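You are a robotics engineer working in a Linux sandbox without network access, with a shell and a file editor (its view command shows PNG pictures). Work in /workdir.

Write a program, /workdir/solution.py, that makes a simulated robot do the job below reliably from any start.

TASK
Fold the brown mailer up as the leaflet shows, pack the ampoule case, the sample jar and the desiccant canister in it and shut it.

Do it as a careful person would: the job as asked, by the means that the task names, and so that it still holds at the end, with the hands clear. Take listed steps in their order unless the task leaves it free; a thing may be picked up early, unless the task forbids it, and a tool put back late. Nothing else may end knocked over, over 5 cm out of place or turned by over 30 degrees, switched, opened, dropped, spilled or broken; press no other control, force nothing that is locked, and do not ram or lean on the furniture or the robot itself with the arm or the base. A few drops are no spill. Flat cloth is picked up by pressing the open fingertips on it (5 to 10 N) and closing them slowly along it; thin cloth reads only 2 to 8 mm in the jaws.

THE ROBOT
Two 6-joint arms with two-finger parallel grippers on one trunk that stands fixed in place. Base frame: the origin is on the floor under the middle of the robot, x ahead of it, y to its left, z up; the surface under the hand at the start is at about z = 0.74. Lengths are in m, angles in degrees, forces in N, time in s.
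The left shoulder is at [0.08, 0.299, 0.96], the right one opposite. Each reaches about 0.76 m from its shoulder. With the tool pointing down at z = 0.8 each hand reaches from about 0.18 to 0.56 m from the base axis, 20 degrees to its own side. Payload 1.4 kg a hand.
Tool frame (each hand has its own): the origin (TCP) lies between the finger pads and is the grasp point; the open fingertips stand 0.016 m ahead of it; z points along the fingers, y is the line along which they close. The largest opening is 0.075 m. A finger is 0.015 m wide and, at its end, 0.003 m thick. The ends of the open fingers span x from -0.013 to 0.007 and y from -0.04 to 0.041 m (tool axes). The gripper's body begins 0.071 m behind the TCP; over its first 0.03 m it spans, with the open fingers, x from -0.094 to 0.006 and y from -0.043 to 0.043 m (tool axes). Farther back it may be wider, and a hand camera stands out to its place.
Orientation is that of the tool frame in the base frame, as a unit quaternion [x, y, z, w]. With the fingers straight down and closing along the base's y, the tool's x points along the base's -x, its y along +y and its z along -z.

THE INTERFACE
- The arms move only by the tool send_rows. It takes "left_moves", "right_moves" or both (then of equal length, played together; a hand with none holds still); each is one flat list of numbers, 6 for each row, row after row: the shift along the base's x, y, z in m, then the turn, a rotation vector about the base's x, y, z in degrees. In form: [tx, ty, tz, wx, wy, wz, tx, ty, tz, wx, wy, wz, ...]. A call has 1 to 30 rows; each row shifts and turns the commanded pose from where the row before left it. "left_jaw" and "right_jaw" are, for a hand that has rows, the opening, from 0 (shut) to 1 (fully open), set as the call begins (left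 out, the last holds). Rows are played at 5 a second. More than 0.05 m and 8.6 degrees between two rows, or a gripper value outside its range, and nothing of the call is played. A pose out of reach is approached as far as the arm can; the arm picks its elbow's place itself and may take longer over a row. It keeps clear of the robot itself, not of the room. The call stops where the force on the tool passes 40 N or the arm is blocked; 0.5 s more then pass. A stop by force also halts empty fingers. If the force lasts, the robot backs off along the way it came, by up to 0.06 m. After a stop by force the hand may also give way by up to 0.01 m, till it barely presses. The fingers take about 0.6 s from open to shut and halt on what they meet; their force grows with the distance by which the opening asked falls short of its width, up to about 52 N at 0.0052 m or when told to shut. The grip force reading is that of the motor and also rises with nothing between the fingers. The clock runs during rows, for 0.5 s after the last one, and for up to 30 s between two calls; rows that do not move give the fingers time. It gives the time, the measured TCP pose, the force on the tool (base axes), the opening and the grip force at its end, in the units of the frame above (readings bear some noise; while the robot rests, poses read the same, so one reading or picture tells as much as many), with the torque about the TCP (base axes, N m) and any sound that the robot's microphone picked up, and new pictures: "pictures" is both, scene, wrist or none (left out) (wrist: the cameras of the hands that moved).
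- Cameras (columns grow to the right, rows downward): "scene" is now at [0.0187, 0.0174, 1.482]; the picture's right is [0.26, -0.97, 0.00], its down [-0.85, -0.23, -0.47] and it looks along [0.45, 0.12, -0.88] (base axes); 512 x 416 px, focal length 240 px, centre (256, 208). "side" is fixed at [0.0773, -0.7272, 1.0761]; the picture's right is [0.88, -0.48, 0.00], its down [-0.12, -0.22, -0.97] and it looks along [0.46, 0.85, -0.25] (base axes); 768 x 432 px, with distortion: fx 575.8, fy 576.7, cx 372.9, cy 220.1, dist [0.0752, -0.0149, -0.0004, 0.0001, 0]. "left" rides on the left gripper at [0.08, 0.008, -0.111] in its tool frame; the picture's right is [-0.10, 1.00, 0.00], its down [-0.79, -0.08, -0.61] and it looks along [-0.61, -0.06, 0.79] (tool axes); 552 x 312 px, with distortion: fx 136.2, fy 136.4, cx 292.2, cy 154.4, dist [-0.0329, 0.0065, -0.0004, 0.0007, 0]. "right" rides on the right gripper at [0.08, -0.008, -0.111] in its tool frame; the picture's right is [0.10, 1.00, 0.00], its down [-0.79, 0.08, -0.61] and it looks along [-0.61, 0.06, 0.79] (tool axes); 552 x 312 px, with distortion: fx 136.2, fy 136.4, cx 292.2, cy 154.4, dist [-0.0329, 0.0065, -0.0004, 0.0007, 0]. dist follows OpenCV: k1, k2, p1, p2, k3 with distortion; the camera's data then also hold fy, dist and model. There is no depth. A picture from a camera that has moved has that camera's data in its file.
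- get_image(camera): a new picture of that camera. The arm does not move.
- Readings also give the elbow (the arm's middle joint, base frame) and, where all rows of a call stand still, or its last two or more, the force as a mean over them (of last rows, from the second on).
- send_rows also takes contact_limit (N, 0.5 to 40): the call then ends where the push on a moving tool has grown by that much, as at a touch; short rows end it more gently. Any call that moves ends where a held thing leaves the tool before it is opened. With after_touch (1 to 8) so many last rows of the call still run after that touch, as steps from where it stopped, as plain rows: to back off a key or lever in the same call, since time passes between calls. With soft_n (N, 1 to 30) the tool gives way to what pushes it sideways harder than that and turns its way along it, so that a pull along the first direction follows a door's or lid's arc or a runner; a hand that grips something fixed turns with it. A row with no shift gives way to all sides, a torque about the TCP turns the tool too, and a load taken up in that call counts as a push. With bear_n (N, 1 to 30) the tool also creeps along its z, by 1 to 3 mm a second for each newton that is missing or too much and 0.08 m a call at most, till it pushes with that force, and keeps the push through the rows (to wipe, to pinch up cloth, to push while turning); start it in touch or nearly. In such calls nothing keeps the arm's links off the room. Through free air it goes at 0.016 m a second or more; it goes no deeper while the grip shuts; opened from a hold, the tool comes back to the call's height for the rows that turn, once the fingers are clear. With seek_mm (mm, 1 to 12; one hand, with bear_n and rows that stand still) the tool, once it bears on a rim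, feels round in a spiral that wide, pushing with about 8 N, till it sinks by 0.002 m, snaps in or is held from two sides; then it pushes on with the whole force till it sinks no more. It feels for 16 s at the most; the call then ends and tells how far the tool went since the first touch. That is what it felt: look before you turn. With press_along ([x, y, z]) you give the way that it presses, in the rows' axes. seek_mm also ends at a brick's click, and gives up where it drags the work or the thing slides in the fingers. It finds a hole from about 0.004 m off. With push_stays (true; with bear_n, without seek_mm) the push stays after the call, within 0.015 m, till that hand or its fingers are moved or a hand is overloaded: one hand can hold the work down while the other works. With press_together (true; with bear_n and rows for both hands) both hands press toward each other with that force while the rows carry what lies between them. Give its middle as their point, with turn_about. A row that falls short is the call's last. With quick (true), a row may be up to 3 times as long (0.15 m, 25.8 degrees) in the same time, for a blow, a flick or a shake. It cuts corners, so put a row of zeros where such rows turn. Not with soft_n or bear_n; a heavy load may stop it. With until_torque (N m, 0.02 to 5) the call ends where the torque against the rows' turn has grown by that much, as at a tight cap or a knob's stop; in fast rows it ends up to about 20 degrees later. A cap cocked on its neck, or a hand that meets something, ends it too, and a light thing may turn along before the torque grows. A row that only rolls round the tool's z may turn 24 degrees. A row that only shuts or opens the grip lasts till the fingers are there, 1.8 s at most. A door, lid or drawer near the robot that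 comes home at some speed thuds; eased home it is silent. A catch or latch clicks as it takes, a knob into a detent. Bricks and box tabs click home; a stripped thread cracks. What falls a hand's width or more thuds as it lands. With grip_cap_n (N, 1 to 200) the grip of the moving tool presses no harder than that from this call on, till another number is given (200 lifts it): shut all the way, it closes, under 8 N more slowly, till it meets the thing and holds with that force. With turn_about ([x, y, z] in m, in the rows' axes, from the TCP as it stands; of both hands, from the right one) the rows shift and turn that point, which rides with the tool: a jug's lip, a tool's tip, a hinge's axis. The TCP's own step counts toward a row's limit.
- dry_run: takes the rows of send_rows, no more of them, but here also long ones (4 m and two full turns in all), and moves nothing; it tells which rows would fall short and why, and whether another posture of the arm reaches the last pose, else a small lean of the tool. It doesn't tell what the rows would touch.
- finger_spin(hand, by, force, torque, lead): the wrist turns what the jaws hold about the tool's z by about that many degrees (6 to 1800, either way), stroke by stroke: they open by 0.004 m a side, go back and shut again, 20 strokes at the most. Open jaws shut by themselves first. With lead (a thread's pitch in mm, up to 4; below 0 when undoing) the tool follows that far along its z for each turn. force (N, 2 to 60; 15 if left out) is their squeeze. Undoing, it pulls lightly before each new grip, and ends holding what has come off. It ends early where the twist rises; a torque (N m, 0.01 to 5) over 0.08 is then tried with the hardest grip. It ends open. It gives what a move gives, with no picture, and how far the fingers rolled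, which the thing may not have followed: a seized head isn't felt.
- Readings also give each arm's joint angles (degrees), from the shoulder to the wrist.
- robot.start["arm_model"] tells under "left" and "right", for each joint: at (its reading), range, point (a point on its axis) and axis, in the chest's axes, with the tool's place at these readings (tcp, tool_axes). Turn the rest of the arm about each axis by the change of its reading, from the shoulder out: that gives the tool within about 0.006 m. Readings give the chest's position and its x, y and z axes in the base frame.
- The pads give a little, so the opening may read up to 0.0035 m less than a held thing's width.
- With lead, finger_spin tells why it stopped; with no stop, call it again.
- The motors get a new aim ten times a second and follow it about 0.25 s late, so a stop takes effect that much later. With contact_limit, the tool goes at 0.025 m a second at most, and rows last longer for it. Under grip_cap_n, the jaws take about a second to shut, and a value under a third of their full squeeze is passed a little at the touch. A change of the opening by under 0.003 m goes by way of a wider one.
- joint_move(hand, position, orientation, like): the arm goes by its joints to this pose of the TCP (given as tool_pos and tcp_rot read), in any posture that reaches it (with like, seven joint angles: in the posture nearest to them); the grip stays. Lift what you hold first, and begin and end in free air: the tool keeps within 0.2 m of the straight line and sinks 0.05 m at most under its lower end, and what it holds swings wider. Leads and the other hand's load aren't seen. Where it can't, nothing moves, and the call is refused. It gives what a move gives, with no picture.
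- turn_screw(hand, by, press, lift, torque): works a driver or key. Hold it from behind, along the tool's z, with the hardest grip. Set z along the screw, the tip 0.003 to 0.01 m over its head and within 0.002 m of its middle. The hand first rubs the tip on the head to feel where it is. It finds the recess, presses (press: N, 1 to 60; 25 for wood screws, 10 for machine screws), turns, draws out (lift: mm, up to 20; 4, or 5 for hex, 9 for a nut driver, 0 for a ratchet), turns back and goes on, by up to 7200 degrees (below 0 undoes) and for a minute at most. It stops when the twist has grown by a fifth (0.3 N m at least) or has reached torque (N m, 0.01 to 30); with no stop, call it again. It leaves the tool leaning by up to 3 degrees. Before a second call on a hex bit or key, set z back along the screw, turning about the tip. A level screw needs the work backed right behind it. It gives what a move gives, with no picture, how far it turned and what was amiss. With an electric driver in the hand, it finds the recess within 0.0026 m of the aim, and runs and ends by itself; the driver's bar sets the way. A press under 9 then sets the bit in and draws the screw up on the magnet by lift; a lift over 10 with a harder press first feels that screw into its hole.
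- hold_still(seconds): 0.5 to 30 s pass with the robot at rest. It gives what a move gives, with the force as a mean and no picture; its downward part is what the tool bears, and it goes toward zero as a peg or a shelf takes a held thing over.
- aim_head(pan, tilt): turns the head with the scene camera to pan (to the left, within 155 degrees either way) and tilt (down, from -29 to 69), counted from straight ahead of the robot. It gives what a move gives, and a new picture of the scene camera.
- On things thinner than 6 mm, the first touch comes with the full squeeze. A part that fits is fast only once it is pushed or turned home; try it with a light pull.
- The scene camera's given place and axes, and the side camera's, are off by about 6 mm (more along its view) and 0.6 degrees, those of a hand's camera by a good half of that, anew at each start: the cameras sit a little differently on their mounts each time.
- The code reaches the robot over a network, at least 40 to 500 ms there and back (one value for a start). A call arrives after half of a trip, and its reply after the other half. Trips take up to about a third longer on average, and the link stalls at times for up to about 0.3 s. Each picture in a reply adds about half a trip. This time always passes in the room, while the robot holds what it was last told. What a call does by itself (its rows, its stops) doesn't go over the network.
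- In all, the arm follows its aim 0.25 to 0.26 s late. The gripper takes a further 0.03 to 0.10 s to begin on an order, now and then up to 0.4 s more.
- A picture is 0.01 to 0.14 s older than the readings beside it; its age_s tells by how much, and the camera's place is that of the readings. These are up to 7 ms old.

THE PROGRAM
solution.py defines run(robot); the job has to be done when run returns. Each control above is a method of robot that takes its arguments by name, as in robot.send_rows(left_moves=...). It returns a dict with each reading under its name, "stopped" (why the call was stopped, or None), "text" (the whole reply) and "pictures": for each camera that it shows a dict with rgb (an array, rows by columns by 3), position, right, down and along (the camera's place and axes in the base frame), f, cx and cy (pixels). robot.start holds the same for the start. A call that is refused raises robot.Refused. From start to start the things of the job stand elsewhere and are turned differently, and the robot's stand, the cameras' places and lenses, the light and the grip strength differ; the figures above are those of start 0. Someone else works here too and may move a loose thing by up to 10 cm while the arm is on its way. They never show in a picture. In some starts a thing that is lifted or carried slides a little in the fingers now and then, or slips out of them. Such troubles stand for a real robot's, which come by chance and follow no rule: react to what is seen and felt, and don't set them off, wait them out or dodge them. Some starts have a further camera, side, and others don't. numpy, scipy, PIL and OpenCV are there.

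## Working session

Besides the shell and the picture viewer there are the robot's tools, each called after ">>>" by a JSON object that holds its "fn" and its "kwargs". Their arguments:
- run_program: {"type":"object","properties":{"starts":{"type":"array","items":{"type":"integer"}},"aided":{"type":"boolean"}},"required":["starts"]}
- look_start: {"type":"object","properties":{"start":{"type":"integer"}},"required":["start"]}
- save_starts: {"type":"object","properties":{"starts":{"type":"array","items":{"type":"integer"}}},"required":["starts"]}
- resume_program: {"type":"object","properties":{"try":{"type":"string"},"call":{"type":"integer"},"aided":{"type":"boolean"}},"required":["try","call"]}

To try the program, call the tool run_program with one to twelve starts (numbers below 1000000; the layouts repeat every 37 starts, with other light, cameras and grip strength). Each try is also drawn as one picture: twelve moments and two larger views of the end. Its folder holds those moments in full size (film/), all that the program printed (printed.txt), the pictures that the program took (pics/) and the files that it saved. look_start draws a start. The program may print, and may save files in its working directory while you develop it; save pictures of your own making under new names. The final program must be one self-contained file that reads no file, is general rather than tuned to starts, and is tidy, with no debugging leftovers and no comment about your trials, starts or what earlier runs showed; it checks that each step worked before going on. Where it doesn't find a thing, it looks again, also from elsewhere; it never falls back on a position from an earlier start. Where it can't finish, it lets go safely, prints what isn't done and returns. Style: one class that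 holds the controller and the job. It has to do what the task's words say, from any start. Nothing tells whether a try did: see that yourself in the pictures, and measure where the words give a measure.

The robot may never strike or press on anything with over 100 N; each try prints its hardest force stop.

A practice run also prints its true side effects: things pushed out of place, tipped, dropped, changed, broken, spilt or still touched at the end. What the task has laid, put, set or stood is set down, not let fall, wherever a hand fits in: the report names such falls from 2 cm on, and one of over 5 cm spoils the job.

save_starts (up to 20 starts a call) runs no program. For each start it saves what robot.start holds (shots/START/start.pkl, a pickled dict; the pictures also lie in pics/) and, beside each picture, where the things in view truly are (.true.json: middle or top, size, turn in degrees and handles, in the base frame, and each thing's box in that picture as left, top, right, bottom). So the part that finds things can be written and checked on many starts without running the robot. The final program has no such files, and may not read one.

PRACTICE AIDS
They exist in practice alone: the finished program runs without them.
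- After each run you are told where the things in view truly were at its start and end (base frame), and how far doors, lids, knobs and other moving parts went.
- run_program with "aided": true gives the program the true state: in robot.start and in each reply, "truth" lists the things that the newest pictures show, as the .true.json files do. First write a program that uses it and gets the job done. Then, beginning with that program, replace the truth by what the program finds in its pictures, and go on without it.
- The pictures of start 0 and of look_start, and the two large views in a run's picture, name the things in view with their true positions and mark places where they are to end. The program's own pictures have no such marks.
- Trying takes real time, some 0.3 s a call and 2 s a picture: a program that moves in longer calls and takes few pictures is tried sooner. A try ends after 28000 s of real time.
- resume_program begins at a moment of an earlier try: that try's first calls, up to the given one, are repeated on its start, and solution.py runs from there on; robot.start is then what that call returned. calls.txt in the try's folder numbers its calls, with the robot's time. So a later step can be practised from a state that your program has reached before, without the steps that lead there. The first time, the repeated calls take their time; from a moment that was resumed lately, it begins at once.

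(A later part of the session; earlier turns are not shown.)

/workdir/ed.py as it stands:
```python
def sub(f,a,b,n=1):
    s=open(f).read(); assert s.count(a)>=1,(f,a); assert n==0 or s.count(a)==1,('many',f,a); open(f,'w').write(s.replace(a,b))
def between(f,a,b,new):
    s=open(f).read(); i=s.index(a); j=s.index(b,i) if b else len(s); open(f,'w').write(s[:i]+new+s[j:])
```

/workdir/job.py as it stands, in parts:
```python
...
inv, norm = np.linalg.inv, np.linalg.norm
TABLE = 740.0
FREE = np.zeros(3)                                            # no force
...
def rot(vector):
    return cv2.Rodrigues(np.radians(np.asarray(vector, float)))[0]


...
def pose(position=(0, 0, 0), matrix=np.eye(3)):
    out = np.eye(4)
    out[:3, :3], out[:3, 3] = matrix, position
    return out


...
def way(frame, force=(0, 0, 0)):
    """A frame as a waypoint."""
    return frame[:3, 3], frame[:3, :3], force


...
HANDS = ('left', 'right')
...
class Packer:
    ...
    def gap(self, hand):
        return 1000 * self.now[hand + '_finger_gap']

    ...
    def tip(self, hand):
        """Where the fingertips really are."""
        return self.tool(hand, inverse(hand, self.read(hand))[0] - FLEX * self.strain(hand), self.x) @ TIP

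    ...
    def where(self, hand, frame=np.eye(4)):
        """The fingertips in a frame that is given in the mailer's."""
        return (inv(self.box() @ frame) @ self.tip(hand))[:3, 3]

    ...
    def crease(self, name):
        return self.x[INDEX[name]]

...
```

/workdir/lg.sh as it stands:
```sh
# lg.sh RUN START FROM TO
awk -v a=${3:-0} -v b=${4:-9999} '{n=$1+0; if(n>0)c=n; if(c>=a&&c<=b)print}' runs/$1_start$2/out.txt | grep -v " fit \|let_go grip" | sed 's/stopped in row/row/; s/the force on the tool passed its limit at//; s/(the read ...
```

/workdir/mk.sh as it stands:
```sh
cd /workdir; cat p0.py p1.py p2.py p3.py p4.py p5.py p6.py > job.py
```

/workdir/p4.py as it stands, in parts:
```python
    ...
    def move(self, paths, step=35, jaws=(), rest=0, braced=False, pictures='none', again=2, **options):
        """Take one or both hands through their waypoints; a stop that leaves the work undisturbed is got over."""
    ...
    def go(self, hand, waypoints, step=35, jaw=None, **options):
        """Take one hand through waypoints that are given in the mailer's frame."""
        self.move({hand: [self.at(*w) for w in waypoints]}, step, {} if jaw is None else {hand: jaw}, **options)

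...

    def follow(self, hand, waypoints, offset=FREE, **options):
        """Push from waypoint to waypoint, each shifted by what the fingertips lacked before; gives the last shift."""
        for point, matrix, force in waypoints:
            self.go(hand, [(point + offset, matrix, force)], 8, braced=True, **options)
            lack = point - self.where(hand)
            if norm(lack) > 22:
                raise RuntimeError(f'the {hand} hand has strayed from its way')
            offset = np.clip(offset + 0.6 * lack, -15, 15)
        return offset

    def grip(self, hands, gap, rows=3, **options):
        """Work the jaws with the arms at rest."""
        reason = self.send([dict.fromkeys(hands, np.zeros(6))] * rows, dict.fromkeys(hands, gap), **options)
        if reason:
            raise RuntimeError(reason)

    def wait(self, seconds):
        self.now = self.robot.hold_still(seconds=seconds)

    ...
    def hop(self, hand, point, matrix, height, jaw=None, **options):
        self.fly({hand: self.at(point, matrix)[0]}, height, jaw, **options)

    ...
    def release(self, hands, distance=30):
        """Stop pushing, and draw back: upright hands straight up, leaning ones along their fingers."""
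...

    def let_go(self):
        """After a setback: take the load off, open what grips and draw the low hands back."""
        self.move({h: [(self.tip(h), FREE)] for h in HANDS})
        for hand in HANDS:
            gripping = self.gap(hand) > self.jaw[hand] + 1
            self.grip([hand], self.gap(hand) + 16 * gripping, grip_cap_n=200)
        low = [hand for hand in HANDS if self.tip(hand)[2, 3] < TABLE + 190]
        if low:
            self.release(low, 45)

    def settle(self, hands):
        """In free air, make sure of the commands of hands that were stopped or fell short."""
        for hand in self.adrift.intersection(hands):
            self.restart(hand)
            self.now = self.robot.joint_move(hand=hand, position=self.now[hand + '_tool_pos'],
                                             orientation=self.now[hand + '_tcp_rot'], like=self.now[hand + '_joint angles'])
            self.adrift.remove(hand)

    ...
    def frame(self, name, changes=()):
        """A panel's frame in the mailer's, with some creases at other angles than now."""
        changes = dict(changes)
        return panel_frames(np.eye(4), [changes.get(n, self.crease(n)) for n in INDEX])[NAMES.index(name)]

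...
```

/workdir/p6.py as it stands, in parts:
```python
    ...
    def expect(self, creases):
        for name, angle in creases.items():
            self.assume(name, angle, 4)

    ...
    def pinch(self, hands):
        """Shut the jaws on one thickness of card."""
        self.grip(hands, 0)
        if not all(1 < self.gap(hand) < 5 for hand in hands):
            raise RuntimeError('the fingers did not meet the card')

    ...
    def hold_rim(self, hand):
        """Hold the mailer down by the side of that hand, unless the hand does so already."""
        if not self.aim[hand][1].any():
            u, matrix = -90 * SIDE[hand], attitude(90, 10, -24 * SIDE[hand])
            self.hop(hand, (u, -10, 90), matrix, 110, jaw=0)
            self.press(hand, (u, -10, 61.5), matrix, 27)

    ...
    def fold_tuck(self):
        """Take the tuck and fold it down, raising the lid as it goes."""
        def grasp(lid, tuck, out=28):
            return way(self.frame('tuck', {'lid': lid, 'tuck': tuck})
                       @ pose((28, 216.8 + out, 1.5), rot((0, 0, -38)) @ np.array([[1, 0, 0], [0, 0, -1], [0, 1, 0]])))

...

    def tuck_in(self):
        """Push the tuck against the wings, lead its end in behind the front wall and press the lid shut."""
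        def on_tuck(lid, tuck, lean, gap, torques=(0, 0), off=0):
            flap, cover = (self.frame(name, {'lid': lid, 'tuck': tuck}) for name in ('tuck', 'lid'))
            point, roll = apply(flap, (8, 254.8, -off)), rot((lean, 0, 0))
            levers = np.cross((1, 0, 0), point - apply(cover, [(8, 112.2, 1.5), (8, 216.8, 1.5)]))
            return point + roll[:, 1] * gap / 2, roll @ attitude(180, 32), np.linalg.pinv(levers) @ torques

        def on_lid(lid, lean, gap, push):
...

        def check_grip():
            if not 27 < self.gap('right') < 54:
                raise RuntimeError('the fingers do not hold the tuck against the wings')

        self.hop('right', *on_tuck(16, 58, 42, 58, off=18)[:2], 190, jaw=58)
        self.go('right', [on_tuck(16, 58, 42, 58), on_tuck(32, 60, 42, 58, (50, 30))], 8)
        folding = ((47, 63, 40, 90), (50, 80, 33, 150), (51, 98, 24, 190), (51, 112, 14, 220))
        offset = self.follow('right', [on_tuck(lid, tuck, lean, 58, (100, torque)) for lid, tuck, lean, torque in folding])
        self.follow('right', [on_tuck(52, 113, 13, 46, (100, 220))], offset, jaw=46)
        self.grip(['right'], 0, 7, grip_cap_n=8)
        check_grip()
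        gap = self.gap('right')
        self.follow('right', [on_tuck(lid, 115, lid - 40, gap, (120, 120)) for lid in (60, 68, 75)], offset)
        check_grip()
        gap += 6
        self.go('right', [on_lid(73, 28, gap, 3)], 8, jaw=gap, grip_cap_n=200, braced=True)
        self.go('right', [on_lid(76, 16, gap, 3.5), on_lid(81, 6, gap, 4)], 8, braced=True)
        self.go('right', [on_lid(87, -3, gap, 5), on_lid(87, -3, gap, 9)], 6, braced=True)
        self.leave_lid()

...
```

```bash
cd /workdir; cat p2.py p3.py p5.py
```

```text
    # ------------------------------------------------------------ fitting edges

    def twists(self, frame_of, x, parts):
        """How a frame moves with each number of the estimate."""
        out, back = np.zeros((6, len(x))), inv(frame_of(x))
        for i in np.r_[parts]:
            step = frame_of(x + 0.01 * np.eye(len(x))[i]) @ back
            out[:, i] = 100 * np.r_[step[:3, 3], step[2, 1], step[0, 2], step[1, 0]]
        return out

    @staticmethod
    def edge_motion(picture, camera, points, along, outward):
        """Pixels of edge points, the edge's normals there, and how a twist moves them along these."""
        back = inv(camera)
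        pixels, *moved = [project(picture, apply(back, points + 0.1 * d)) for d in (0, along, outward, *np.eye(3))]
        tangent, out, *shifts = 10 * (np.array(moved) - pixels)
        normal = tangent[:, ::-1] * (1, -1) / (norm(tangent, axis=1)[:, None] + 1e-9)
        normal *= np.sign((normal * out).sum(1))[:, None]
        gain = (np.array(shifts) * normal).sum(2).T
        return pixels, normal, gain, np.c_[gain, np.cross(points, gain)]

    def card_edges(self, picture, x):
        """The mailer's outline as the picture should show it."""
        camera, frames = self.camera(picture, x), panel_frames(self.box(x), x[CREASES])
        eye, panel = camera[:3, 3], EDGES[:, 0].astype(int)
        u, v, up, origin = frames[panel][:, :3].transpose(2, 0, 1)
        middle = origin + EDGES[:, 1:2] * u + EDGES[:, 2:3] * v + CARD / 2 * up
        outward = EDGES[:, 3:4] * u + EDGES[:, 4:5] * v
        hidden_cut = ((eye - middle) * outward).sum(1) < 0
        points = middle + up * (CARD / 2 * hidden_cut * np.sign(((eye - middle) * up).sum(1)))[:, None]
        pixels, normal, gain, motion = self.edge_motion(picture, camera, points, np.cross(up, outward), outward)
        pixel = gain / ((gain * gain).sum(1)[:, None] + 1e-9)
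        seen = (apply(inv(camera), points)[:, 2] > 30) & np.isfinite(sample(picture['light'], pixels))
        keep = np.flatnonzero(seen)
        behind, beside, within = (first_hit(frames, eye, middle[keep] + k * pixel[keep]) for k in (1.5, 4, -2))
        keep = keep[np.isinf(behind) & np.isinf(beside) & np.isfinite(within)]
        parts = (ARM[picture['name']] if picture['name'] in HANDS else HEAD, SHOT)
        twists = self.twists(self.box, x, BOX) - self.twists(lambda y: self.camera(picture, y), x, parts)
        jacobian = motion[keep] @ twists
        for k, (_, point, axis, _) in enumerate(list(PANELS.values())[1:], 1):
            spin = np.radians(frames[k][:3, :2] @ axis)
            twist = np.r_[np.cross(apply(frames[k], (*point, CARD / 2)), spin), spin]
            jacobian[:, CREASES.start + k - 1] = motion[keep] @ twist * CARRIED[panel[keep], k]
        return pixels[keep], normal[keep], jacobian

    def finger_edges(self, picture, x):
        """The open fingers' outline as their own camera should show it."""
        hand, half = picture['name'], self.gap(picture['name']) / 2
        z, thick, slant = FINGER.T
        lines = []
        for s in (1, -1):
            for line, out in ((np.c_[6 + 0 * z, s * (half + thick), z], s), (np.c_[slant, s * half + 0 * z, z], -s)):
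                lines += [(p, line[-1] - line[0], (0, out, 0)) for p in line]
            lines += [((5, s * (half + 0.8), 16), (0, 1, 0), (0, 0, 1))] * 4
        points, along, outward = np.array(lines, float).transpose(1, 0, 2)

        def mount(y):
            return self.mount[hand] @ nudge(y[ARM[hand]][18:])

        pixels, normal, _, motion = self.edge_motion(picture, mount(x), points + (0, -0.7, 0), along, outward)
        return pixels, normal, -motion @ self.twists(mount, x, np.r_[ARM[hand]][18:])

    @staticmethod
    def edge_offsets(image, light, pixels, normal, reach):
        """How far out along each normal the image falls most steeply; nan where no edge shows."""
        steps = np.arange(-reach.max() - 1.5, reach.max() + 1.51, 0.25)
        line = pixels[:, None] + steps[None, :, None] * normal[:, None]
        profile, steps = sample(image, line), steps[6:-6]
        fall = np.nan_to_num(profile[:, :-12] - profile[:, 12:])
        if light is not None:
            shade = sample(light, line, 0)
            fall[np.minimum(shade[:, :-12], shade[:, 12:]) < 0.4 * np.nanmedian(shade[:, 0])] = 0
        best = (fall * np.exp(-0.5 * (steps / reach[:, None]) ** 2) * (abs(steps) <= reach[:, None])).argmax(1)
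        peak = fall[np.arange(len(best)), best]
        weight = np.clip(fall - 0.6 * peak[:, None], 0, None) * (abs(np.arange(len(steps)) - best[:, None]) < 8)
        return np.where(peak > 12, (weight * steps).sum(1) / (weight.sum(1) + 1e-9), np.nan)

    def fit(self, picture, edges, image, light=None, noise=1.0):
        """Refine the estimate until the edges lie where the picture has them; gives whether enough of them do."""
        self.assume(SHOT, 0, np.array(SHOT_SPREAD) * (1 if picture['name'] in HANDS else 0.25))
        prior, x = inv(self.cov), self.x.copy()
        for share in (1, 0.7, 0.45, 0.3, 0.15, 0.05):
            pixels, normal, jacobian = edges(picture, x)
            if len(pixels) < 10:
                return False
            spread = np.sqrt(((jacobian @ self.cov) * jacobian).sum(1))
            reach = np.clip(2 + 2.5 * share * np.minimum(spread, 10), 2.5, None)
            offsets = self.edge_offsets(image, light, pixels, normal, reach)
            found = np.isfinite(offsets)
            a, b, scale = jacobian[found], offsets[found], reach[found] / 4
            step = np.zeros(len(x))
            for width in (3, 2, 1, 1, 1):
                weight = 1 / (1 + ((b - a @ step) / (width * scale)) ** 2) / noise ** 2
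                information = prior + a.T @ (a * weight[:, None])
                step = np.linalg.solve(information, a.T @ (weight * b) - prior @ (x - self.x))
            x += step
        close = (abs(b - a @ step) < 1).sum()
        self.last_fit = close, found.sum(), len(pixels)
        if close < max(15, 0.5 * found.sum()):
            return False
        self.x, self.cov = x, inv(information)
        self.cov = (self.cov + self.cov.T) / 2
        return True

    def fit_card(self, picture):
        return self.fit(picture, self.card_edges, picture['brown'], picture['light'])

    def fit_fingers(self, picture):
        return self.fit(picture, self.finger_edges, -picture['light'], noise=0.5)

    # ------------------------------------------------------------ finding the things and the free bench

    def spot(self, picture, name, grid):
        """The best match for a thing on a grid: its score and its (x, y, yaw)."""
        length, width, height, _ = THINGS[name]
        tone, size = self.from_above(picture, grid, height), grid[1, 0, 0] - grid[0, 0, 0]
        seen = np.isfinite(tone[..., 0]).astype(np.float32)
        red, yellow, light = np.moveaxis(np.nan_to_num(tone), -1, 0)
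        blue = ramp(-yellow, 0.25, 0.45)
        colour = {'ampoule case': np.maximum(blue, ramp(red - 1.5 * yellow, 0.08, 0.2) * ramp(light, -1.0, -0.7)),
                  'desiccant canister': 1.2 * ramp(yellow, 0.42, 0.65) * ramp(red, 0.35, 0.5),
                  'sample jar': ramp(-light, 0.45, 0.8) * (1 - ramp(red, 0.2, 0.27) * ramp(yellow, 0.03, 0.1))}[name]
        ground = np.maximum((abs(red) < 0.1) & (abs(yellow) < 0.13), (red > 0.17) & (yellow > 0.08)) * (1 - colour).clip(0)
        offsets, best = cells((0, 0), (54, 54), size), (-np.inf, None, None)

        def mean(values, kernel):
            kernel = (kernel / kernel.sum()).astype(np.float32)
            return cv2.filter2D(values, -1, kernel, borderType=cv2.BORDER_CONSTANT)

        for yaw in range(0, 180, 12) if length > width else [0]:
            along, across = np.moveaxis(abs(offsets @ rot((0, 0, yaw))[:2, :2]), -1, 0)
            out = np.maximum(along - length / 2, across - width / 2) if length > width else np.hypot(along, across) - width / 2
            inside, ring = out < 0, (out > 5) & (out < 14)
            score = (mean(colour, inside) / (0.2 + 0.8 * mean(seen, inside))
                     - (mean(seen * (1 - ground) + 0.5 * colour, ring) + 0.02) / (mean(seen, ring) + 0.02))
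            if length > width:
                score -= 0.5 * (1 - ramp(mean(blue, out < 3), 0.01, 0.05))
            peak = np.unravel_index(score.argmax(), score.shape)
            best = max(best, (score[peak], peak, yaw))
        score, peak, yaw = best
        along, across = np.moveaxis((grid - grid[peak]) @ rot((0, 0, yaw))[:2, :2], -1, 0)
        window = (abs(along) < length / 2 + 5) & (abs(across) < width / 2 + 6)
        if seen[window].mean() < 0.97 or score < 0.3:
            return score - 0.1, np.r_[grid[peak], yaw]
        weights = colour[window] + 1e-9
        (xx, xy), (_, yy) = np.cov(grid[window].T, aweights=weights)
        return score, np.r_[np.average(grid[window], 0, weights), atand(2 * xy, xx - yy) / 2]

    def find(self, name, pictures, near=None, to_beat=LIKELY):
        """Look for a thing all over the bench or near a place, and note where it is if the score beats the given one."""
        grid = cells((460, 60), (340, 540), 3) if near is None else cells(near[:2], (150, 150), 1.5)
        score, place = max((self.spot(picture, name, grid) for picture in pictures), key=lambda found: found[0])
        if score > to_beat:
            self.things[name] = place
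        return max(score, to_beat)

    def map_bench(self, pictures):
        """Chart how far each spot is from anything in the way, and how far inside the bench's near edge."""
        grid = cells(*BENCH)
        tones = np.array([self.from_above(picture, grid) for picture in pictures])
        seen, green = np.isfinite(tones[..., 0]), (abs(tones[..., 0]) < 0.09) & (abs(tones[..., 1]) < 0.11) & (tones[..., 2] > -0.7)
        green = np.where(seen[0], green[0], green.any(0))
        green = cv2.morphologyEx(green.astype(np.uint8), cv2.MORPH_OPEN, np.ones((4, 4), np.uint8))
        _, labels, sizes, _ = cv2.connectedComponentsWithStats(green)
        green = np.isin(labels, 1 + np.flatnonzero(sizes[1:, 4] > 0.15 * sizes[1:, 4].max()))
        hull = cv2.approxPolyDP(cv2.convexHull(grid[green].astype(np.float32)), 12, True)[:, 0].astype(float)
        footing, beyond = np.full(green.shape, np.inf), np.zeros(green.shape, bool)
        for a, b in zip(hull, np.roll(hull, -1, 0)):
            inward = (b - a)[::-1] * (-1, 1) / norm(b - a)
            if a @ inward > 0:
                footing = np.minimum(footing, (grid - a) @ inward)
            else:
                beyond |= (grid - a) @ inward < 0
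        taken = seen.any(0) & ~green & (footing > 32)
        view = self.view(pictures[0], grid)
        blank = self.paint(view, panel_frames(self.box(), self.x[CREASES])) > 0
        taken &= cv2.dilate(blank.astype(np.uint8), np.ones((9, 9), np.uint8)) == 0
        for name, place in self.things.items():
            taken &= norm(grid - place[:2], axis=2) > THINGS[name][0] / 2 + 26
        taken = cv2.morphologyEx((taken | beyond).astype(np.uint8), cv2.MORPH_OPEN, np.ones((3, 3), np.uint8))
        self.room, self.footing = signed_distance(taken), np.minimum(footing, 1000)

    @staticmethod
    def charted(chart, points):
        """A chart's values at these points."""
        middle, half, size = BENCH
        cell = (np.asarray(points)[..., :2] - middle + half) / size
        return map_coordinates(chart, np.moveaxis(cell, -1, 0), order=1, mode='nearest')


    # ------------------------------------------------------------ getting ready

    def survey(self):
        """Find the blank and the things, get to know the arms, and choose where to work."""
        self.park(HANDS)
        self.now = self.robot.aim_head(pan=0, tilt=62)
        self.search(self.shoot('scene'))
        self.inspect(cameras=['scene'], spread=14)
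        self.calibrate()
        self.look_round(THINGS)
        self.inspect()
        self.map_bench([self.shoot(camera) for camera in CAMERAS])
        self.choose_places()

    def calibrate(self):
        """Learn each arm's errors by looking at its own fingers and at the blank, in several postures."""
        looks = dict.fromkeys(HANDS, 0)
        for aside, height, heading, pitch, lean, gap in 2 * POSTURES:
            x, y = np.clip(apply(self.box(), MIDDLE)[:2], (370, -20), (440, 100))
            self.fly({h: pose((x, y + aside * SIDE[h], TABLE + height), attitude(-heading * SIDE[h], pitch, -lean * SIDE[h]))
                      for h in HANDS}, 60, gap, pictures='both')
            if not self.fit_card(self.shoot('scene')):
                self.inspect(cameras=['scene'])
            for hand in HANDS:
                picture = self.shoot(hand)
                self.fit_fingers(picture)
                looks[hand] += self.fit_card(picture)
            if min(looks.values()) >= 3:
                return
        raise RuntimeError("the hands' cameras do not make out the blank")

    def look_round(self, names):
        """Look for things all over the bench: with the head, and then with the hands from place to place."""
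        self.park(HANDS, pictures='both')
        scores = {name: self.find(name, [self.shoot('scene')]) for name in names}
        for x, y, heading in OUTLOOKS:
            unsure = [name for name in names if scores[name] < SURE]
            if unsure:
                self.fly({h: pose((x, y * SIDE[h], TABLE + 200), attitude(heading * SIDE[h])) for h in HANDS}, 200, pictures='both')
                pictures = [self.shoot(camera) for camera in CAMERAS]
                scores.update({name: self.find(name, pictures, to_beat=scores[name]) for name in unsure})
        for name in names:
            if scores[name] <= LIKELY:
                raise RuntimeError(f'the {name} is nowhere to be seen')

    def locate(self, name):
        """Find a thing again, first about where it was."""
        if self.find(name, [self.shoot(camera) for camera in CAMERAS], self.things[name]) <= LIKELY:
            self.look_round([name])

    def lack(self, chart, frames, points, wanted):
        """By how much a chart falls short of what is wanted, at the worst of these points in any of these frames."""
        return max(wanted - self.charted(chart, [apply(frame, points) for frame in frames]).min(), 0)

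    def elbow_room(self, spheres):
        return (self.charted(self.room, spheres) - spheres[:, 3]).min()

    def sliding(self, goal):
        """Frames on the blank's way to a place: it is shifted first, and then turned about its middle."""
        start, end = self.box() @ pose(MIDDLE), on_table(goal) @ pose(MIDDLE)
        shift = (end - start)[:3, 3]
        between = shifted(start, shift)
        frames = [blend(start, between, t) for t in np.linspace(0, 1, int(norm(shift) / 40) + 2)]
        frames += [blend(between, end, t) for t in np.linspace(0, 1, int(norm(rotvec(end @ inv(start))) / 12) + 2)[1:]]
        return [frame @ pose(-MIDDLE) for frame in frames]
< truncated lines 256-393 >
....put[name] = standing(tip)
        self.move({hand: [(tip, FREE)]})
        self.grip([hand], THINGS[name][1] + 16, grip_cap_n=200)
        self.move({hand: [(shifted(tip, (0, 0, height)), FREE), (shifted(hovering(tip), (0, 0, height - 40)), FREE)]}, 25, pictures='both')

    def is_aside(self, name):
        """Whether a thing is out of the way of the work and in easy reach, or as nearly so as it could be put."""
        place = self.things[name]
        return (self.charted(self.spare, [place])[0] > THINGS[name][0] / 2 + 6 and min(stretch(h, place) for h in HANDS) < 610
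                or name in self.put and norm(place[:2] - self.put[name][:2]) < 15)

    def set_aside(self, name):
        """Move a thing to the nearest free spot, if possible one from which it can be packed."""
        place, half = self.things[name], THINGS[name][0] / 2
        spots = cells(*BENCH[:2], 16).reshape(-1, 2)
        others = np.array([p[:2] for n, p in self.things.items() if n != name])
        lacks = ((self.charted(self.spare, spots), half + 18, 1.5), (self.charted(self.room, spots), 60, 1),
                 (self.charted(self.footing, spots), half + 25, 2), (cdist(spots, others).min(1), half + 60, 1), (spots[:, 0], 305, 0.5))
        crowding = sum(weight * (wanted - values).clip(0) for values, wanted, weight in lacks)
        ways = sorted((self.grasp(name, place, h, pitch)[0], h, pitch) for h in HANDS for pitch in PITCHES)
        for _, hand, pitch in [option for option in ways if np.isfinite(option[0])]:
            far = stretch(hand, spots)
            cost = crowding + 0.2 * (far - 490).clip(0) + 2 * (far - 590).clip(0) + norm(spots - place[:2], axis=1) / 30
            options = [(cost[i], *self.grasp(name, spots[i], hand, pitch, True)) for i in np.argsort(cost)[:25]]
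            tip = min(options, key=lambda option: option[0] + option[1])[2]
            if tip is not None:
                self.take(name, hand, pitch)
                return self.set_down(name, hand, tip, 40)
        raise RuntimeError(f'the {name} cannot be reached')

    def clear_bench(self):
        for name in THINGS:
            self.until(f'setting the {name} aside', lambda: self.is_aside(name), lambda: self.set_aside(name),
                       lambda: self.locate(name), 4)
        self.look()

    def is_inside(self, name):
        return (abs(apply(inv(self.box()), (*self.things[name][:2], 0))[:2]) < (70, 40)).all()

    def stow(self, name):
        """Carry a thing low to the mailer's side, lift it over, and stand it in its place."""
        hand, (u, v) = self.packing_hand(name, self.things[name]), THINGS[name][3]
        if not hand:
            return self.set_aside(name)
        self.take(name, hand, PITCH)
        beside, inside = (self.box() @ pose(point, rot((0, 0, 90))) @ holding(PITCH)
                          for point in ((-175 * SIDE[hand], v, 35), (u, v, CARD)))
        self.fly({hand: beside}, 40, again=0)
        self.set_down(name, hand, inside, 85)

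    def pack(self):
        self.keep_free(([self.box()], patch(-170, 170, -200, 180)))
        for name in THINGS:
            self.until(f'packing the {name}', lambda: self.is_inside(name), lambda: self.stow(name),
                       lambda: self.locate(name), 5)
        self.look()
```

```bash
cd /workdir; W=170 sh lg.sh 073 0 320 400 | sed 's/ jar=[^ ]*//; s/ can=[^ ]*//; s/ cas=[^ ]*//' | grep -E "tuck_in|fold_tuck" | head -30; cat ed.py; cat solution.py; sed -n 60,200p p5.py
```

```text
340 fold_tuck/fly R 29,-51,206 e1,-2,-1 F0,0,0 g50 Lrim=84
341 fold_tuck R 29,-24,164 e1,-2,-4 F0,0,0 g50 
342 fold_tuck/pinch grip 2.0 lid=36 tuck=-1
343 fold_tuck R 27,61,164 e-1,-3,3 F-2,3,-1 g2 back=84 Lbe=91 lid=-9 tuck=98 M=441,99,-89/1
345 fold_tuck R 27,2,166 e-1,-2,-3 F0,1,-1 g2 lid=23 tuck=56 M=441,99,-89/0
346 fold_tuck/pinch grip 1.9
347 fold_tuck grip 50.4 lid=16
348 fold_tuck R 28,-45,178 e0,-1,-2 F0,0,0 g50 
349 tuck_in/fly R 9,38,213 e1,-1,-2 F0,0,0 g58 Linn=95
350 tuck_in R 8,2,176 e0,1,-2 F1,-1,0 g58 lid=34 tuck=60
351 tuck_in R 11,-17,150 e3,4,-1 F0,0,-1 g58 lid=48 tuck=63
352 tuck_in R 12,-15,130 e6,6,-3 F0,2,-2 g58 lid=54 tuck=77
353 tuck_in R 12,-11,111 e9,3,-8 F-1,3,-2 g58 lid=58 tuck=91
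354 tuck_in R 7,-3,105 e6,2,-8 F-1,5,-3 g58 lid=54 tuck=104
355 tuck_in R 8,-4,102 e6,4,-8 F0,4,-2 g46 tuck=112
356 tuck_in grip 38.7 Rwin=99 tuck=116
357 tuck_in R 6,-10,96 e5,6,-3 F-1,2,-2 g38 lid=60
358 tuck_in R 7,-16,87 e5,6,1 F-1,2,-2 g32 lid=69
359 tuck_in R 8,-19,77 e5,6,5 F-2,4,-3 g32 lid=76 M=442,99,-89/0
360 tuck_in R 6,-24,74 e-2,-2,-4 F1,-2,-1 g44 lid=78 tuck=95
361 tuck_in R 6,-22,82 e-2,6,4 F1,-2,-4 g44 
362 tuck_in R 4,-23,87 e-4,6,13 F0,-2,-10 g44 Lwin=98
364 tuck_in/release R 8,-29,139 e0,1,-5 F0,0,1 g44 Lwin=110 lid=80 tuck=94
365 tuck_in/release L -88,-7,93 e2,1,-1 F0,0,-1 Lbe=89
369 fold_tuck/fly R 31,-112,106 e3,-1,-4 F-1,1,-1 g75 Lwin=109
370 fold_tuck R 28,-68,94 e0,-1,-1 F-1,1,-1 g75 
371 fold_tuck/pinch grip 0.0 Lwin=108
379 fold_tuck/fly R 28,-111,111 e0,0,-2 F0,0,1 g75 Lwin=106
380 fold_tuck R 28,-67,96 e0,0,-1 F0,0,0 g75 
381 fold_tuck/pinch grip 0.0 
def sub(f,a,b,n=1):
    s=open(f).read(); assert s.count(a)>=1,(f,a); assert n==0 or s.count(a)==1,('many',f,a); open(f,'w').write(s.replace(a,b))
def between(f,a,b,new):
    s=open(f).read(); i=s.index(a); j=s.index(b,i) if b else len(s); open(f,'w').write(s[:i]+new+s[j:])
import os,sys; os.environ['OMP_NUM_THREADS']=os.environ['OPENBLAS_NUM_THREADS']='1'; sys.path.insert(0,'/workdir')
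import traceback,pickle
import dev,exp
def run(robot):
    cls,state=exp.Exp,None
    if robot.start['time']>1:
        def far(c):
            l=pickle.load(open('/workdir/'+c[0],'rb'))['last']
            return abs(l['time']-robot.start['time'])/100+sum(abs(a-b)*20 for h in dev.HANDS for a,b in zip(l[h+'_tool_pos'],robot.start[h+'_tool_pos']))
        state,cls=min(exp.RESUME,key=far); state='/workdir/'+state
    P=cls(robot,state)
    try: P.work()
    except dev.Stop: pass
    except Exception: P.say(traceback.format_exc()[-900:])
    P.done()
        """Frames on the blank's way to a place: it is shifted first, and then turned about its middle."""
        start, end = self.box() @ pose(MIDDLE), on_table(goal) @ pose(MIDDLE)
        shift = (end - start)[:3, 3]
        between = shifted(start, shift)
        frames = [blend(start, between, t) for t in np.linspace(0, 1, int(norm(shift) / 40) + 2)]
        frames += [blend(between, end, t) for t in np.linspace(0, 1, int(norm(rotvec(end @ inv(start))) / 12) + 2)[1:]]
        return [frame @ pose(-MIDDLE) for frame in frames]

    def choose_places(self):
        """Choose where the mailer is to lie across for its walls, and where straight for all the rest."""
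        outline = CORNERS[:, :3]

        def across(place):
            frames, turn = [on_table(place)], wrap(self.x[BOX][2] - place[2])
            turning = [frames[0] @ about(MIDDLE, (0, 0, angle)) for angle in np.linspace(0, turn, 9)]
            tips = [(hand, frames[0] @ pose(*on_line(v, z, lean)))
                    for hand, v, z, lean in (('left', -130, 40, -52), ('right', 290, 15, 55))]
            arms = np.vstack([self.spheres(*tip)[:-12] for tip in tips])
            hard = sum(not self.reaches(hand, shifted(tip, (0, 0, z))) for hand, tip in tips for z in (0, 50))
            return (3 * self.lack(self.room, turning, outline, 8) + 2 * max(30 - self.elbow_room(arms), 0)
                    + 3 * self.lack(self.footing, frames, patch(-60, 60, -125, 290), 25)
                    + abs(place - (405, 95, 180)) @ (0.3, 0.1, 2) + 300 * hard)

        def straight(place):
            frames = [on_table(place)]
            return (3 * self.lack(self.room, frames, patch(-220, 220, -60, 170), 10)
                    + self.lack(self.room, frames, patch(-340, 340, -60, 130), 0)
                    + 3 * self.lack(self.footing, frames, patch(-150, 150, -70, 60), 20)
                    + abs(place - (422, 55, -90)) @ (0.5, 0.2, 0))

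        self.across = min(np.array(list(itertools.product(range(360, 446, 12), range(-40, 181, 20), range(156, 189, 8)))), key=across)
        self.straight = min(np.array([(x, y, -90) for x in range(410, 451, 6) for y in range(-35, 111, 15) if x + y / 2 > 420]),
                            key=straight)
        turning = [blend(on_table(self.across), on_table(self.straight), t) for t in np.linspace(0, 1, 9)]
        self.keep_free((self.sliding(self.across), outline), (turning, patch(-218, 218, -55, 55)),
                       (turning[:1], patch(-65, 60, -210, 390)), (turning[-1:], patch(-245, 245, -110, 110)),
                       (turning[-1:], patch(-170, 170, -200, 180)))

    def keep_free(self, *areas):
        """Chart how far each spot is from the areas that the work needs; each is some frames and points in them."""
        used, corner = np.zeros(self.room.shape, np.uint8), np.subtract(*BENCH[:2])
        for frames, points in areas:
            for frame in frames:
                spots = (apply(frame, points)[:, :2] - corner) / BENCH[2]
                cv2.fillConvexPoly(used, cv2.convexHull(np.round(spots[:, ::-1]).astype(np.int32)), 1)
        self.spare = signed_distance(used)

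    def lay_out(self):
        self.until('laying out the blank', lambda: self.is_at(self.across, 16, 5), self.slide, self.look, 7)

    def slide(self):
        """Press on the flat blank with both hands and take it toward its place, as far as they can follow it."""
        def pressing(hand, point):
            pitch = 28 * ramp(stretch(hand, point), 420, 620) - 22 * ramp(-point[0], -320, -260)
            tip = pose(point + (0, 0, CARD + 7 * abs(sind(pitch))), attitude(bearing(hand, point), pitch))
            fine = self.charted(self.footing, [point])[0] > 15 and self.reaches(hand, tip, 25) and self.reaches(hand, shifted(tip, (0, 0, 45)))
            return (tip, self.spheres(hand, tip)) if fine else None

        frames = self.sliding(self.across)
        ways = {h: [[pressing(h, apply(frame, (*spot, 0))) for frame in frames] for spot in SPOTS] for h in HANDS}
        options = []
        for left, right in itertools.product(*ways.values()):
            good = [bool(a and b) and norm((a[0] - b[0])[:3, 3]) > 150 and apart(a[1], b[1]) > 40 for a, b in zip(left, right)]
            count = (good + [False]).index(False)
            if count > 1:
                upright = min(-tip[2, 2] for tip, _ in left[:count] + right[:count])
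                abreast = min((left[i][0] - right[i][0])[1, 3] for i in (0, count - 1))
                options.append((count + upright + min(abreast, 220) / 100, count, dict(left=left, right=right)))
        if not options:
            raise RuntimeError('the blank is out of reach')
        _, count, ways = max(options, key=lambda option: option[0])
        self.drag({h: [tip for tip, _ in ways[h][:count]] for h in HANDS})

    def drag(self, tips):
        """Press with both hands and take them along together, pulling as hard as the bench's friction needs."""
        down = np.array((0, 0, -5.0))

        def pulling(a, b):
            shift = (b - a)[:3, 3] * (1, 1, 0)
            return [(blend(a, b, t), down + 3 * shift / (norm(shift) + 1)) for t in (1 / 3, 2 / 3, 1)]

        def between_tips():
            left, right = (self.tip(h)[:2, 3] for h in HANDS)
            return on_table((*(left + right) / 2, atand(*(left - right)[::-1])))

        self.fly({h: shifted(tips[h][0], (0, 0, 45)) for h in HANDS}, 70, jaw=0)
        self.move({h: [(shifted(tips[h][0], (0, 0, 8)), FREE), (tips[h][0], FREE), (tips[h][0], down)] for h in HANDS}, 15)
        held = inv(between_tips()) @ self.box()
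        self.move({h: sum(map(pulling, tips[h], tips[h][1:]), []) for h in HANDS}, rest=1, again=0)
        for _ in range(3):
            lag = {h: (tips[h][-1] - self.tip(h))[:3, 3] * (1, 1, 0) for h in HANDS}
            if max(map(norm, lag.values())) > 6:
                self.move({h: [(tips[h][-1], self.aim[h][1] + 0.13 * lag[h])] for h in HANDS}, rest=1, again=0)
        self.assume_at(between_tips() @ held)
        self.move({h: [(tips[h][-1], down), (tips[h][-1], FREE), (shifted(tips[h][-1], (0, 0, 45)), FREE)] for h in HANDS})

    # ------------------------------------------------------------ handling the things

    def grasp(self, name, place, hand, pitch, any_way=False, spare=20):
        """The cost and the pose of the best way for a hand to hold a thing that stands at a place."""
        length, width = THINGS[name][:2]
        ahead, best = bearing(hand, place), (np.inf, None)
        others = np.vstack([self.card()] + [(*p[:2], TABLE + 8, THINGS[n][0] / 2) for n, p in self.things.items() if n != name])
        for heading in place[2] + np.array((0, 180)) if length > width and not any_way else ahead + np.arange(-90, 91, 30):
            tip = on_table((*place[:2], heading)) @ holding(pitch)
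            if self.reaches(hand, tip, spare) and self.reaches(hand, hovering(tip), spare):
                spheres = self.spheres(hand, tip, width + 28)[:-12]
                room = min(apart(spheres, others) + 15, self.elbow_room(spheres))
                cost = abs(wrap(heading - ahead)) / 15 + abs(pitch - PITCH) + stretch(hand, place) / 50 + max(25 - room, 0)
                best = min(best, (cost, tip), key=lambda option: option[0])
        return best

    def packing_hand(self, name, place):
        """The hand that can take a thing from there straight into the mailer, if one can."""
        cost, hand = min((self.grasp(name, place, hand, PITCH)[0], hand) for hand in HANDS)
        return hand if np.isfinite(cost) else None

    def take(self, name, hand, pitch):
        """Look at a thing from close by, and grip it."""
        place, width = self.things[name], THINGS[name][1]
        self.park(sorted(self.adrift | {OTHER[hand]}))
        self.fly({hand: hovering(self.grasp(name, place, hand, pitch)[1])}, 110, width + 28, pictures='wrist')
        seen = self.find(name, [self.shoot(hand)], place) > LIKELY
        tip = self.grasp(name, self.things[name], hand, pitch, spare=6)[1]
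        if not seen or tip is None or norm(self.things[name][:2] - place[:2]) > 25:
            raise RuntimeError(f'the {name} is not where it was')
        place = self.things[name]
        self.move({hand: [(shifted(tip, (0, 0, 38)), FREE)]}, 15, rest=1, pictures='wrist')
        self.find(name, [self.shoot(hand)], place, SURE)
        if norm(self.things[name][:2] - place[:2]) > 12:
            raise RuntimeError(f'the {name} has moved')
        self.move({hand: [(tip, FREE)]}, 15)
        self.grip([hand], 0, 7, grip_cap_n=25)
        self.check_hold(name, hand)

    def check_hold(self, name, hand):
        if not -6 < self.gap(hand) - THINGS[name][1] < 4:
            raise RuntimeError(f'the {name} is not in the fingers')

    def set_down(self, name, hand, tip, height):
        """Carry the held thing at that height, stand it down where the pose says, and leave it."""
```

```bash
cd /workdir; cat > e1.py <<'EOF'
from ed import *
between('p4.py','    def follow(','    def grip(','''    def follow(self, hand, waypoints, offset=FREE, gain=0.6, **options):
        """Push from waypoint to waypoint, each shifted by a share of what the fingertips lacked; gives the last shift."""
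        for point, matrix, force in waypoints:
            self.go(hand, [(point + offset, matrix, force)], 8, braced=True, **options)
            lack = point - self.where(hand)
            if norm(lack) > 22:
                raise RuntimeError(f'the {hand} hand has strayed from its way')
            offset = np.clip(offset + gain * lack, -15, 15)
        return offset

''')
between('p4.py','    def let_go(','    def settle(','''    def let_go(self):
        """After a setback: take the load off, open what grips and draw back; the hand that holds down goes last."""
        for hand in sorted(HANDS, key=lambda h: -self.aim[h][1][2]):
            self.move({hand: [(self.tip(hand), FREE)]})
            self.grip([hand], self.gap(hand) + 16 * (self.gap(hand) > self.jaw[hand] + 1), grip_cap_n=200)
            if self.tip(hand)[2, 3] < TABLE + 190:
                self.release([hand], 45)

''')
between('p6.py','        def grasp(lid, tuck, out=28):','    def tuck_in(','''        def grasp(back, lid, tuck, out=28):
            return way(self.frame('tuck', {'back': back, 'lid': lid, 'tuck': tuck})
                       @ pose((28, 216.8 + out, 1.5), rot((0, 0, -38)) @ np.array([[1, 0, 0], [0, 0, -1], [0, 1, 0]])))

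        self.hold_rim('left')
        start = self.crease('back'), self.crease('lid'), min(self.crease('tuck'), 78 - self.crease('lid'))
        folded, eased = (90, -20, 104), (90, 14, 60)
        self.hop('right', *grasp(*start, 75)[:2], 170, jaw=50 + (self.crease('tuck') - start[2]).clip(0, 25))
        self.go('right', [grasp(*start)], 15)
        self.pinch(['right'])
        self.go('right', [grasp(*angles) for angles in np.linspace(start, folded, 8)[1:]], 15, braced=True)
        self.creased = True
        self.wait(12)
        self.go('right', [grasp(*angles) for angles in np.linspace(folded, eased, 5)[1:]], 15, braced=True)
        self.pinch(['right'])
        self.grip(['right'], 50, 2)
        self.go('right', [grasp(*eased, 75)])
        self.expect({'back': 83, 'lid': 16, 'tuck': 58})

''')
sub('p6.py','''        offset = self.follow('right', [on_tuck(lid, tuck, lean, 58, (100, torque)) for lid, tuck, lean, torque in folding])
        self.follow('right', [on_tuck(52, 113, 13, 46, (100, 220))], offset, jaw=46)''','''        gain = np.array((0, 0.6, 0.6))                        # along the crease the finger sticks, and is left to
        offset = self.follow('right', [on_tuck(lid, tuck, lean, 58, (100, torque)) for lid, tuck, lean, torque in folding],
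                             gain=gain)
        self.follow('right', [on_tuck(52, 113, 13, 46, (100, 220))], offset, jaw=46)''')
sub('p6.py','''for lid in (60, 68, 75)], offset)''','''for lid in (60, 68, 75)], offset, gain)''')
EOF
python e1.py; sh mk.sh; python -c "import job"
```

```text
(no output)
```

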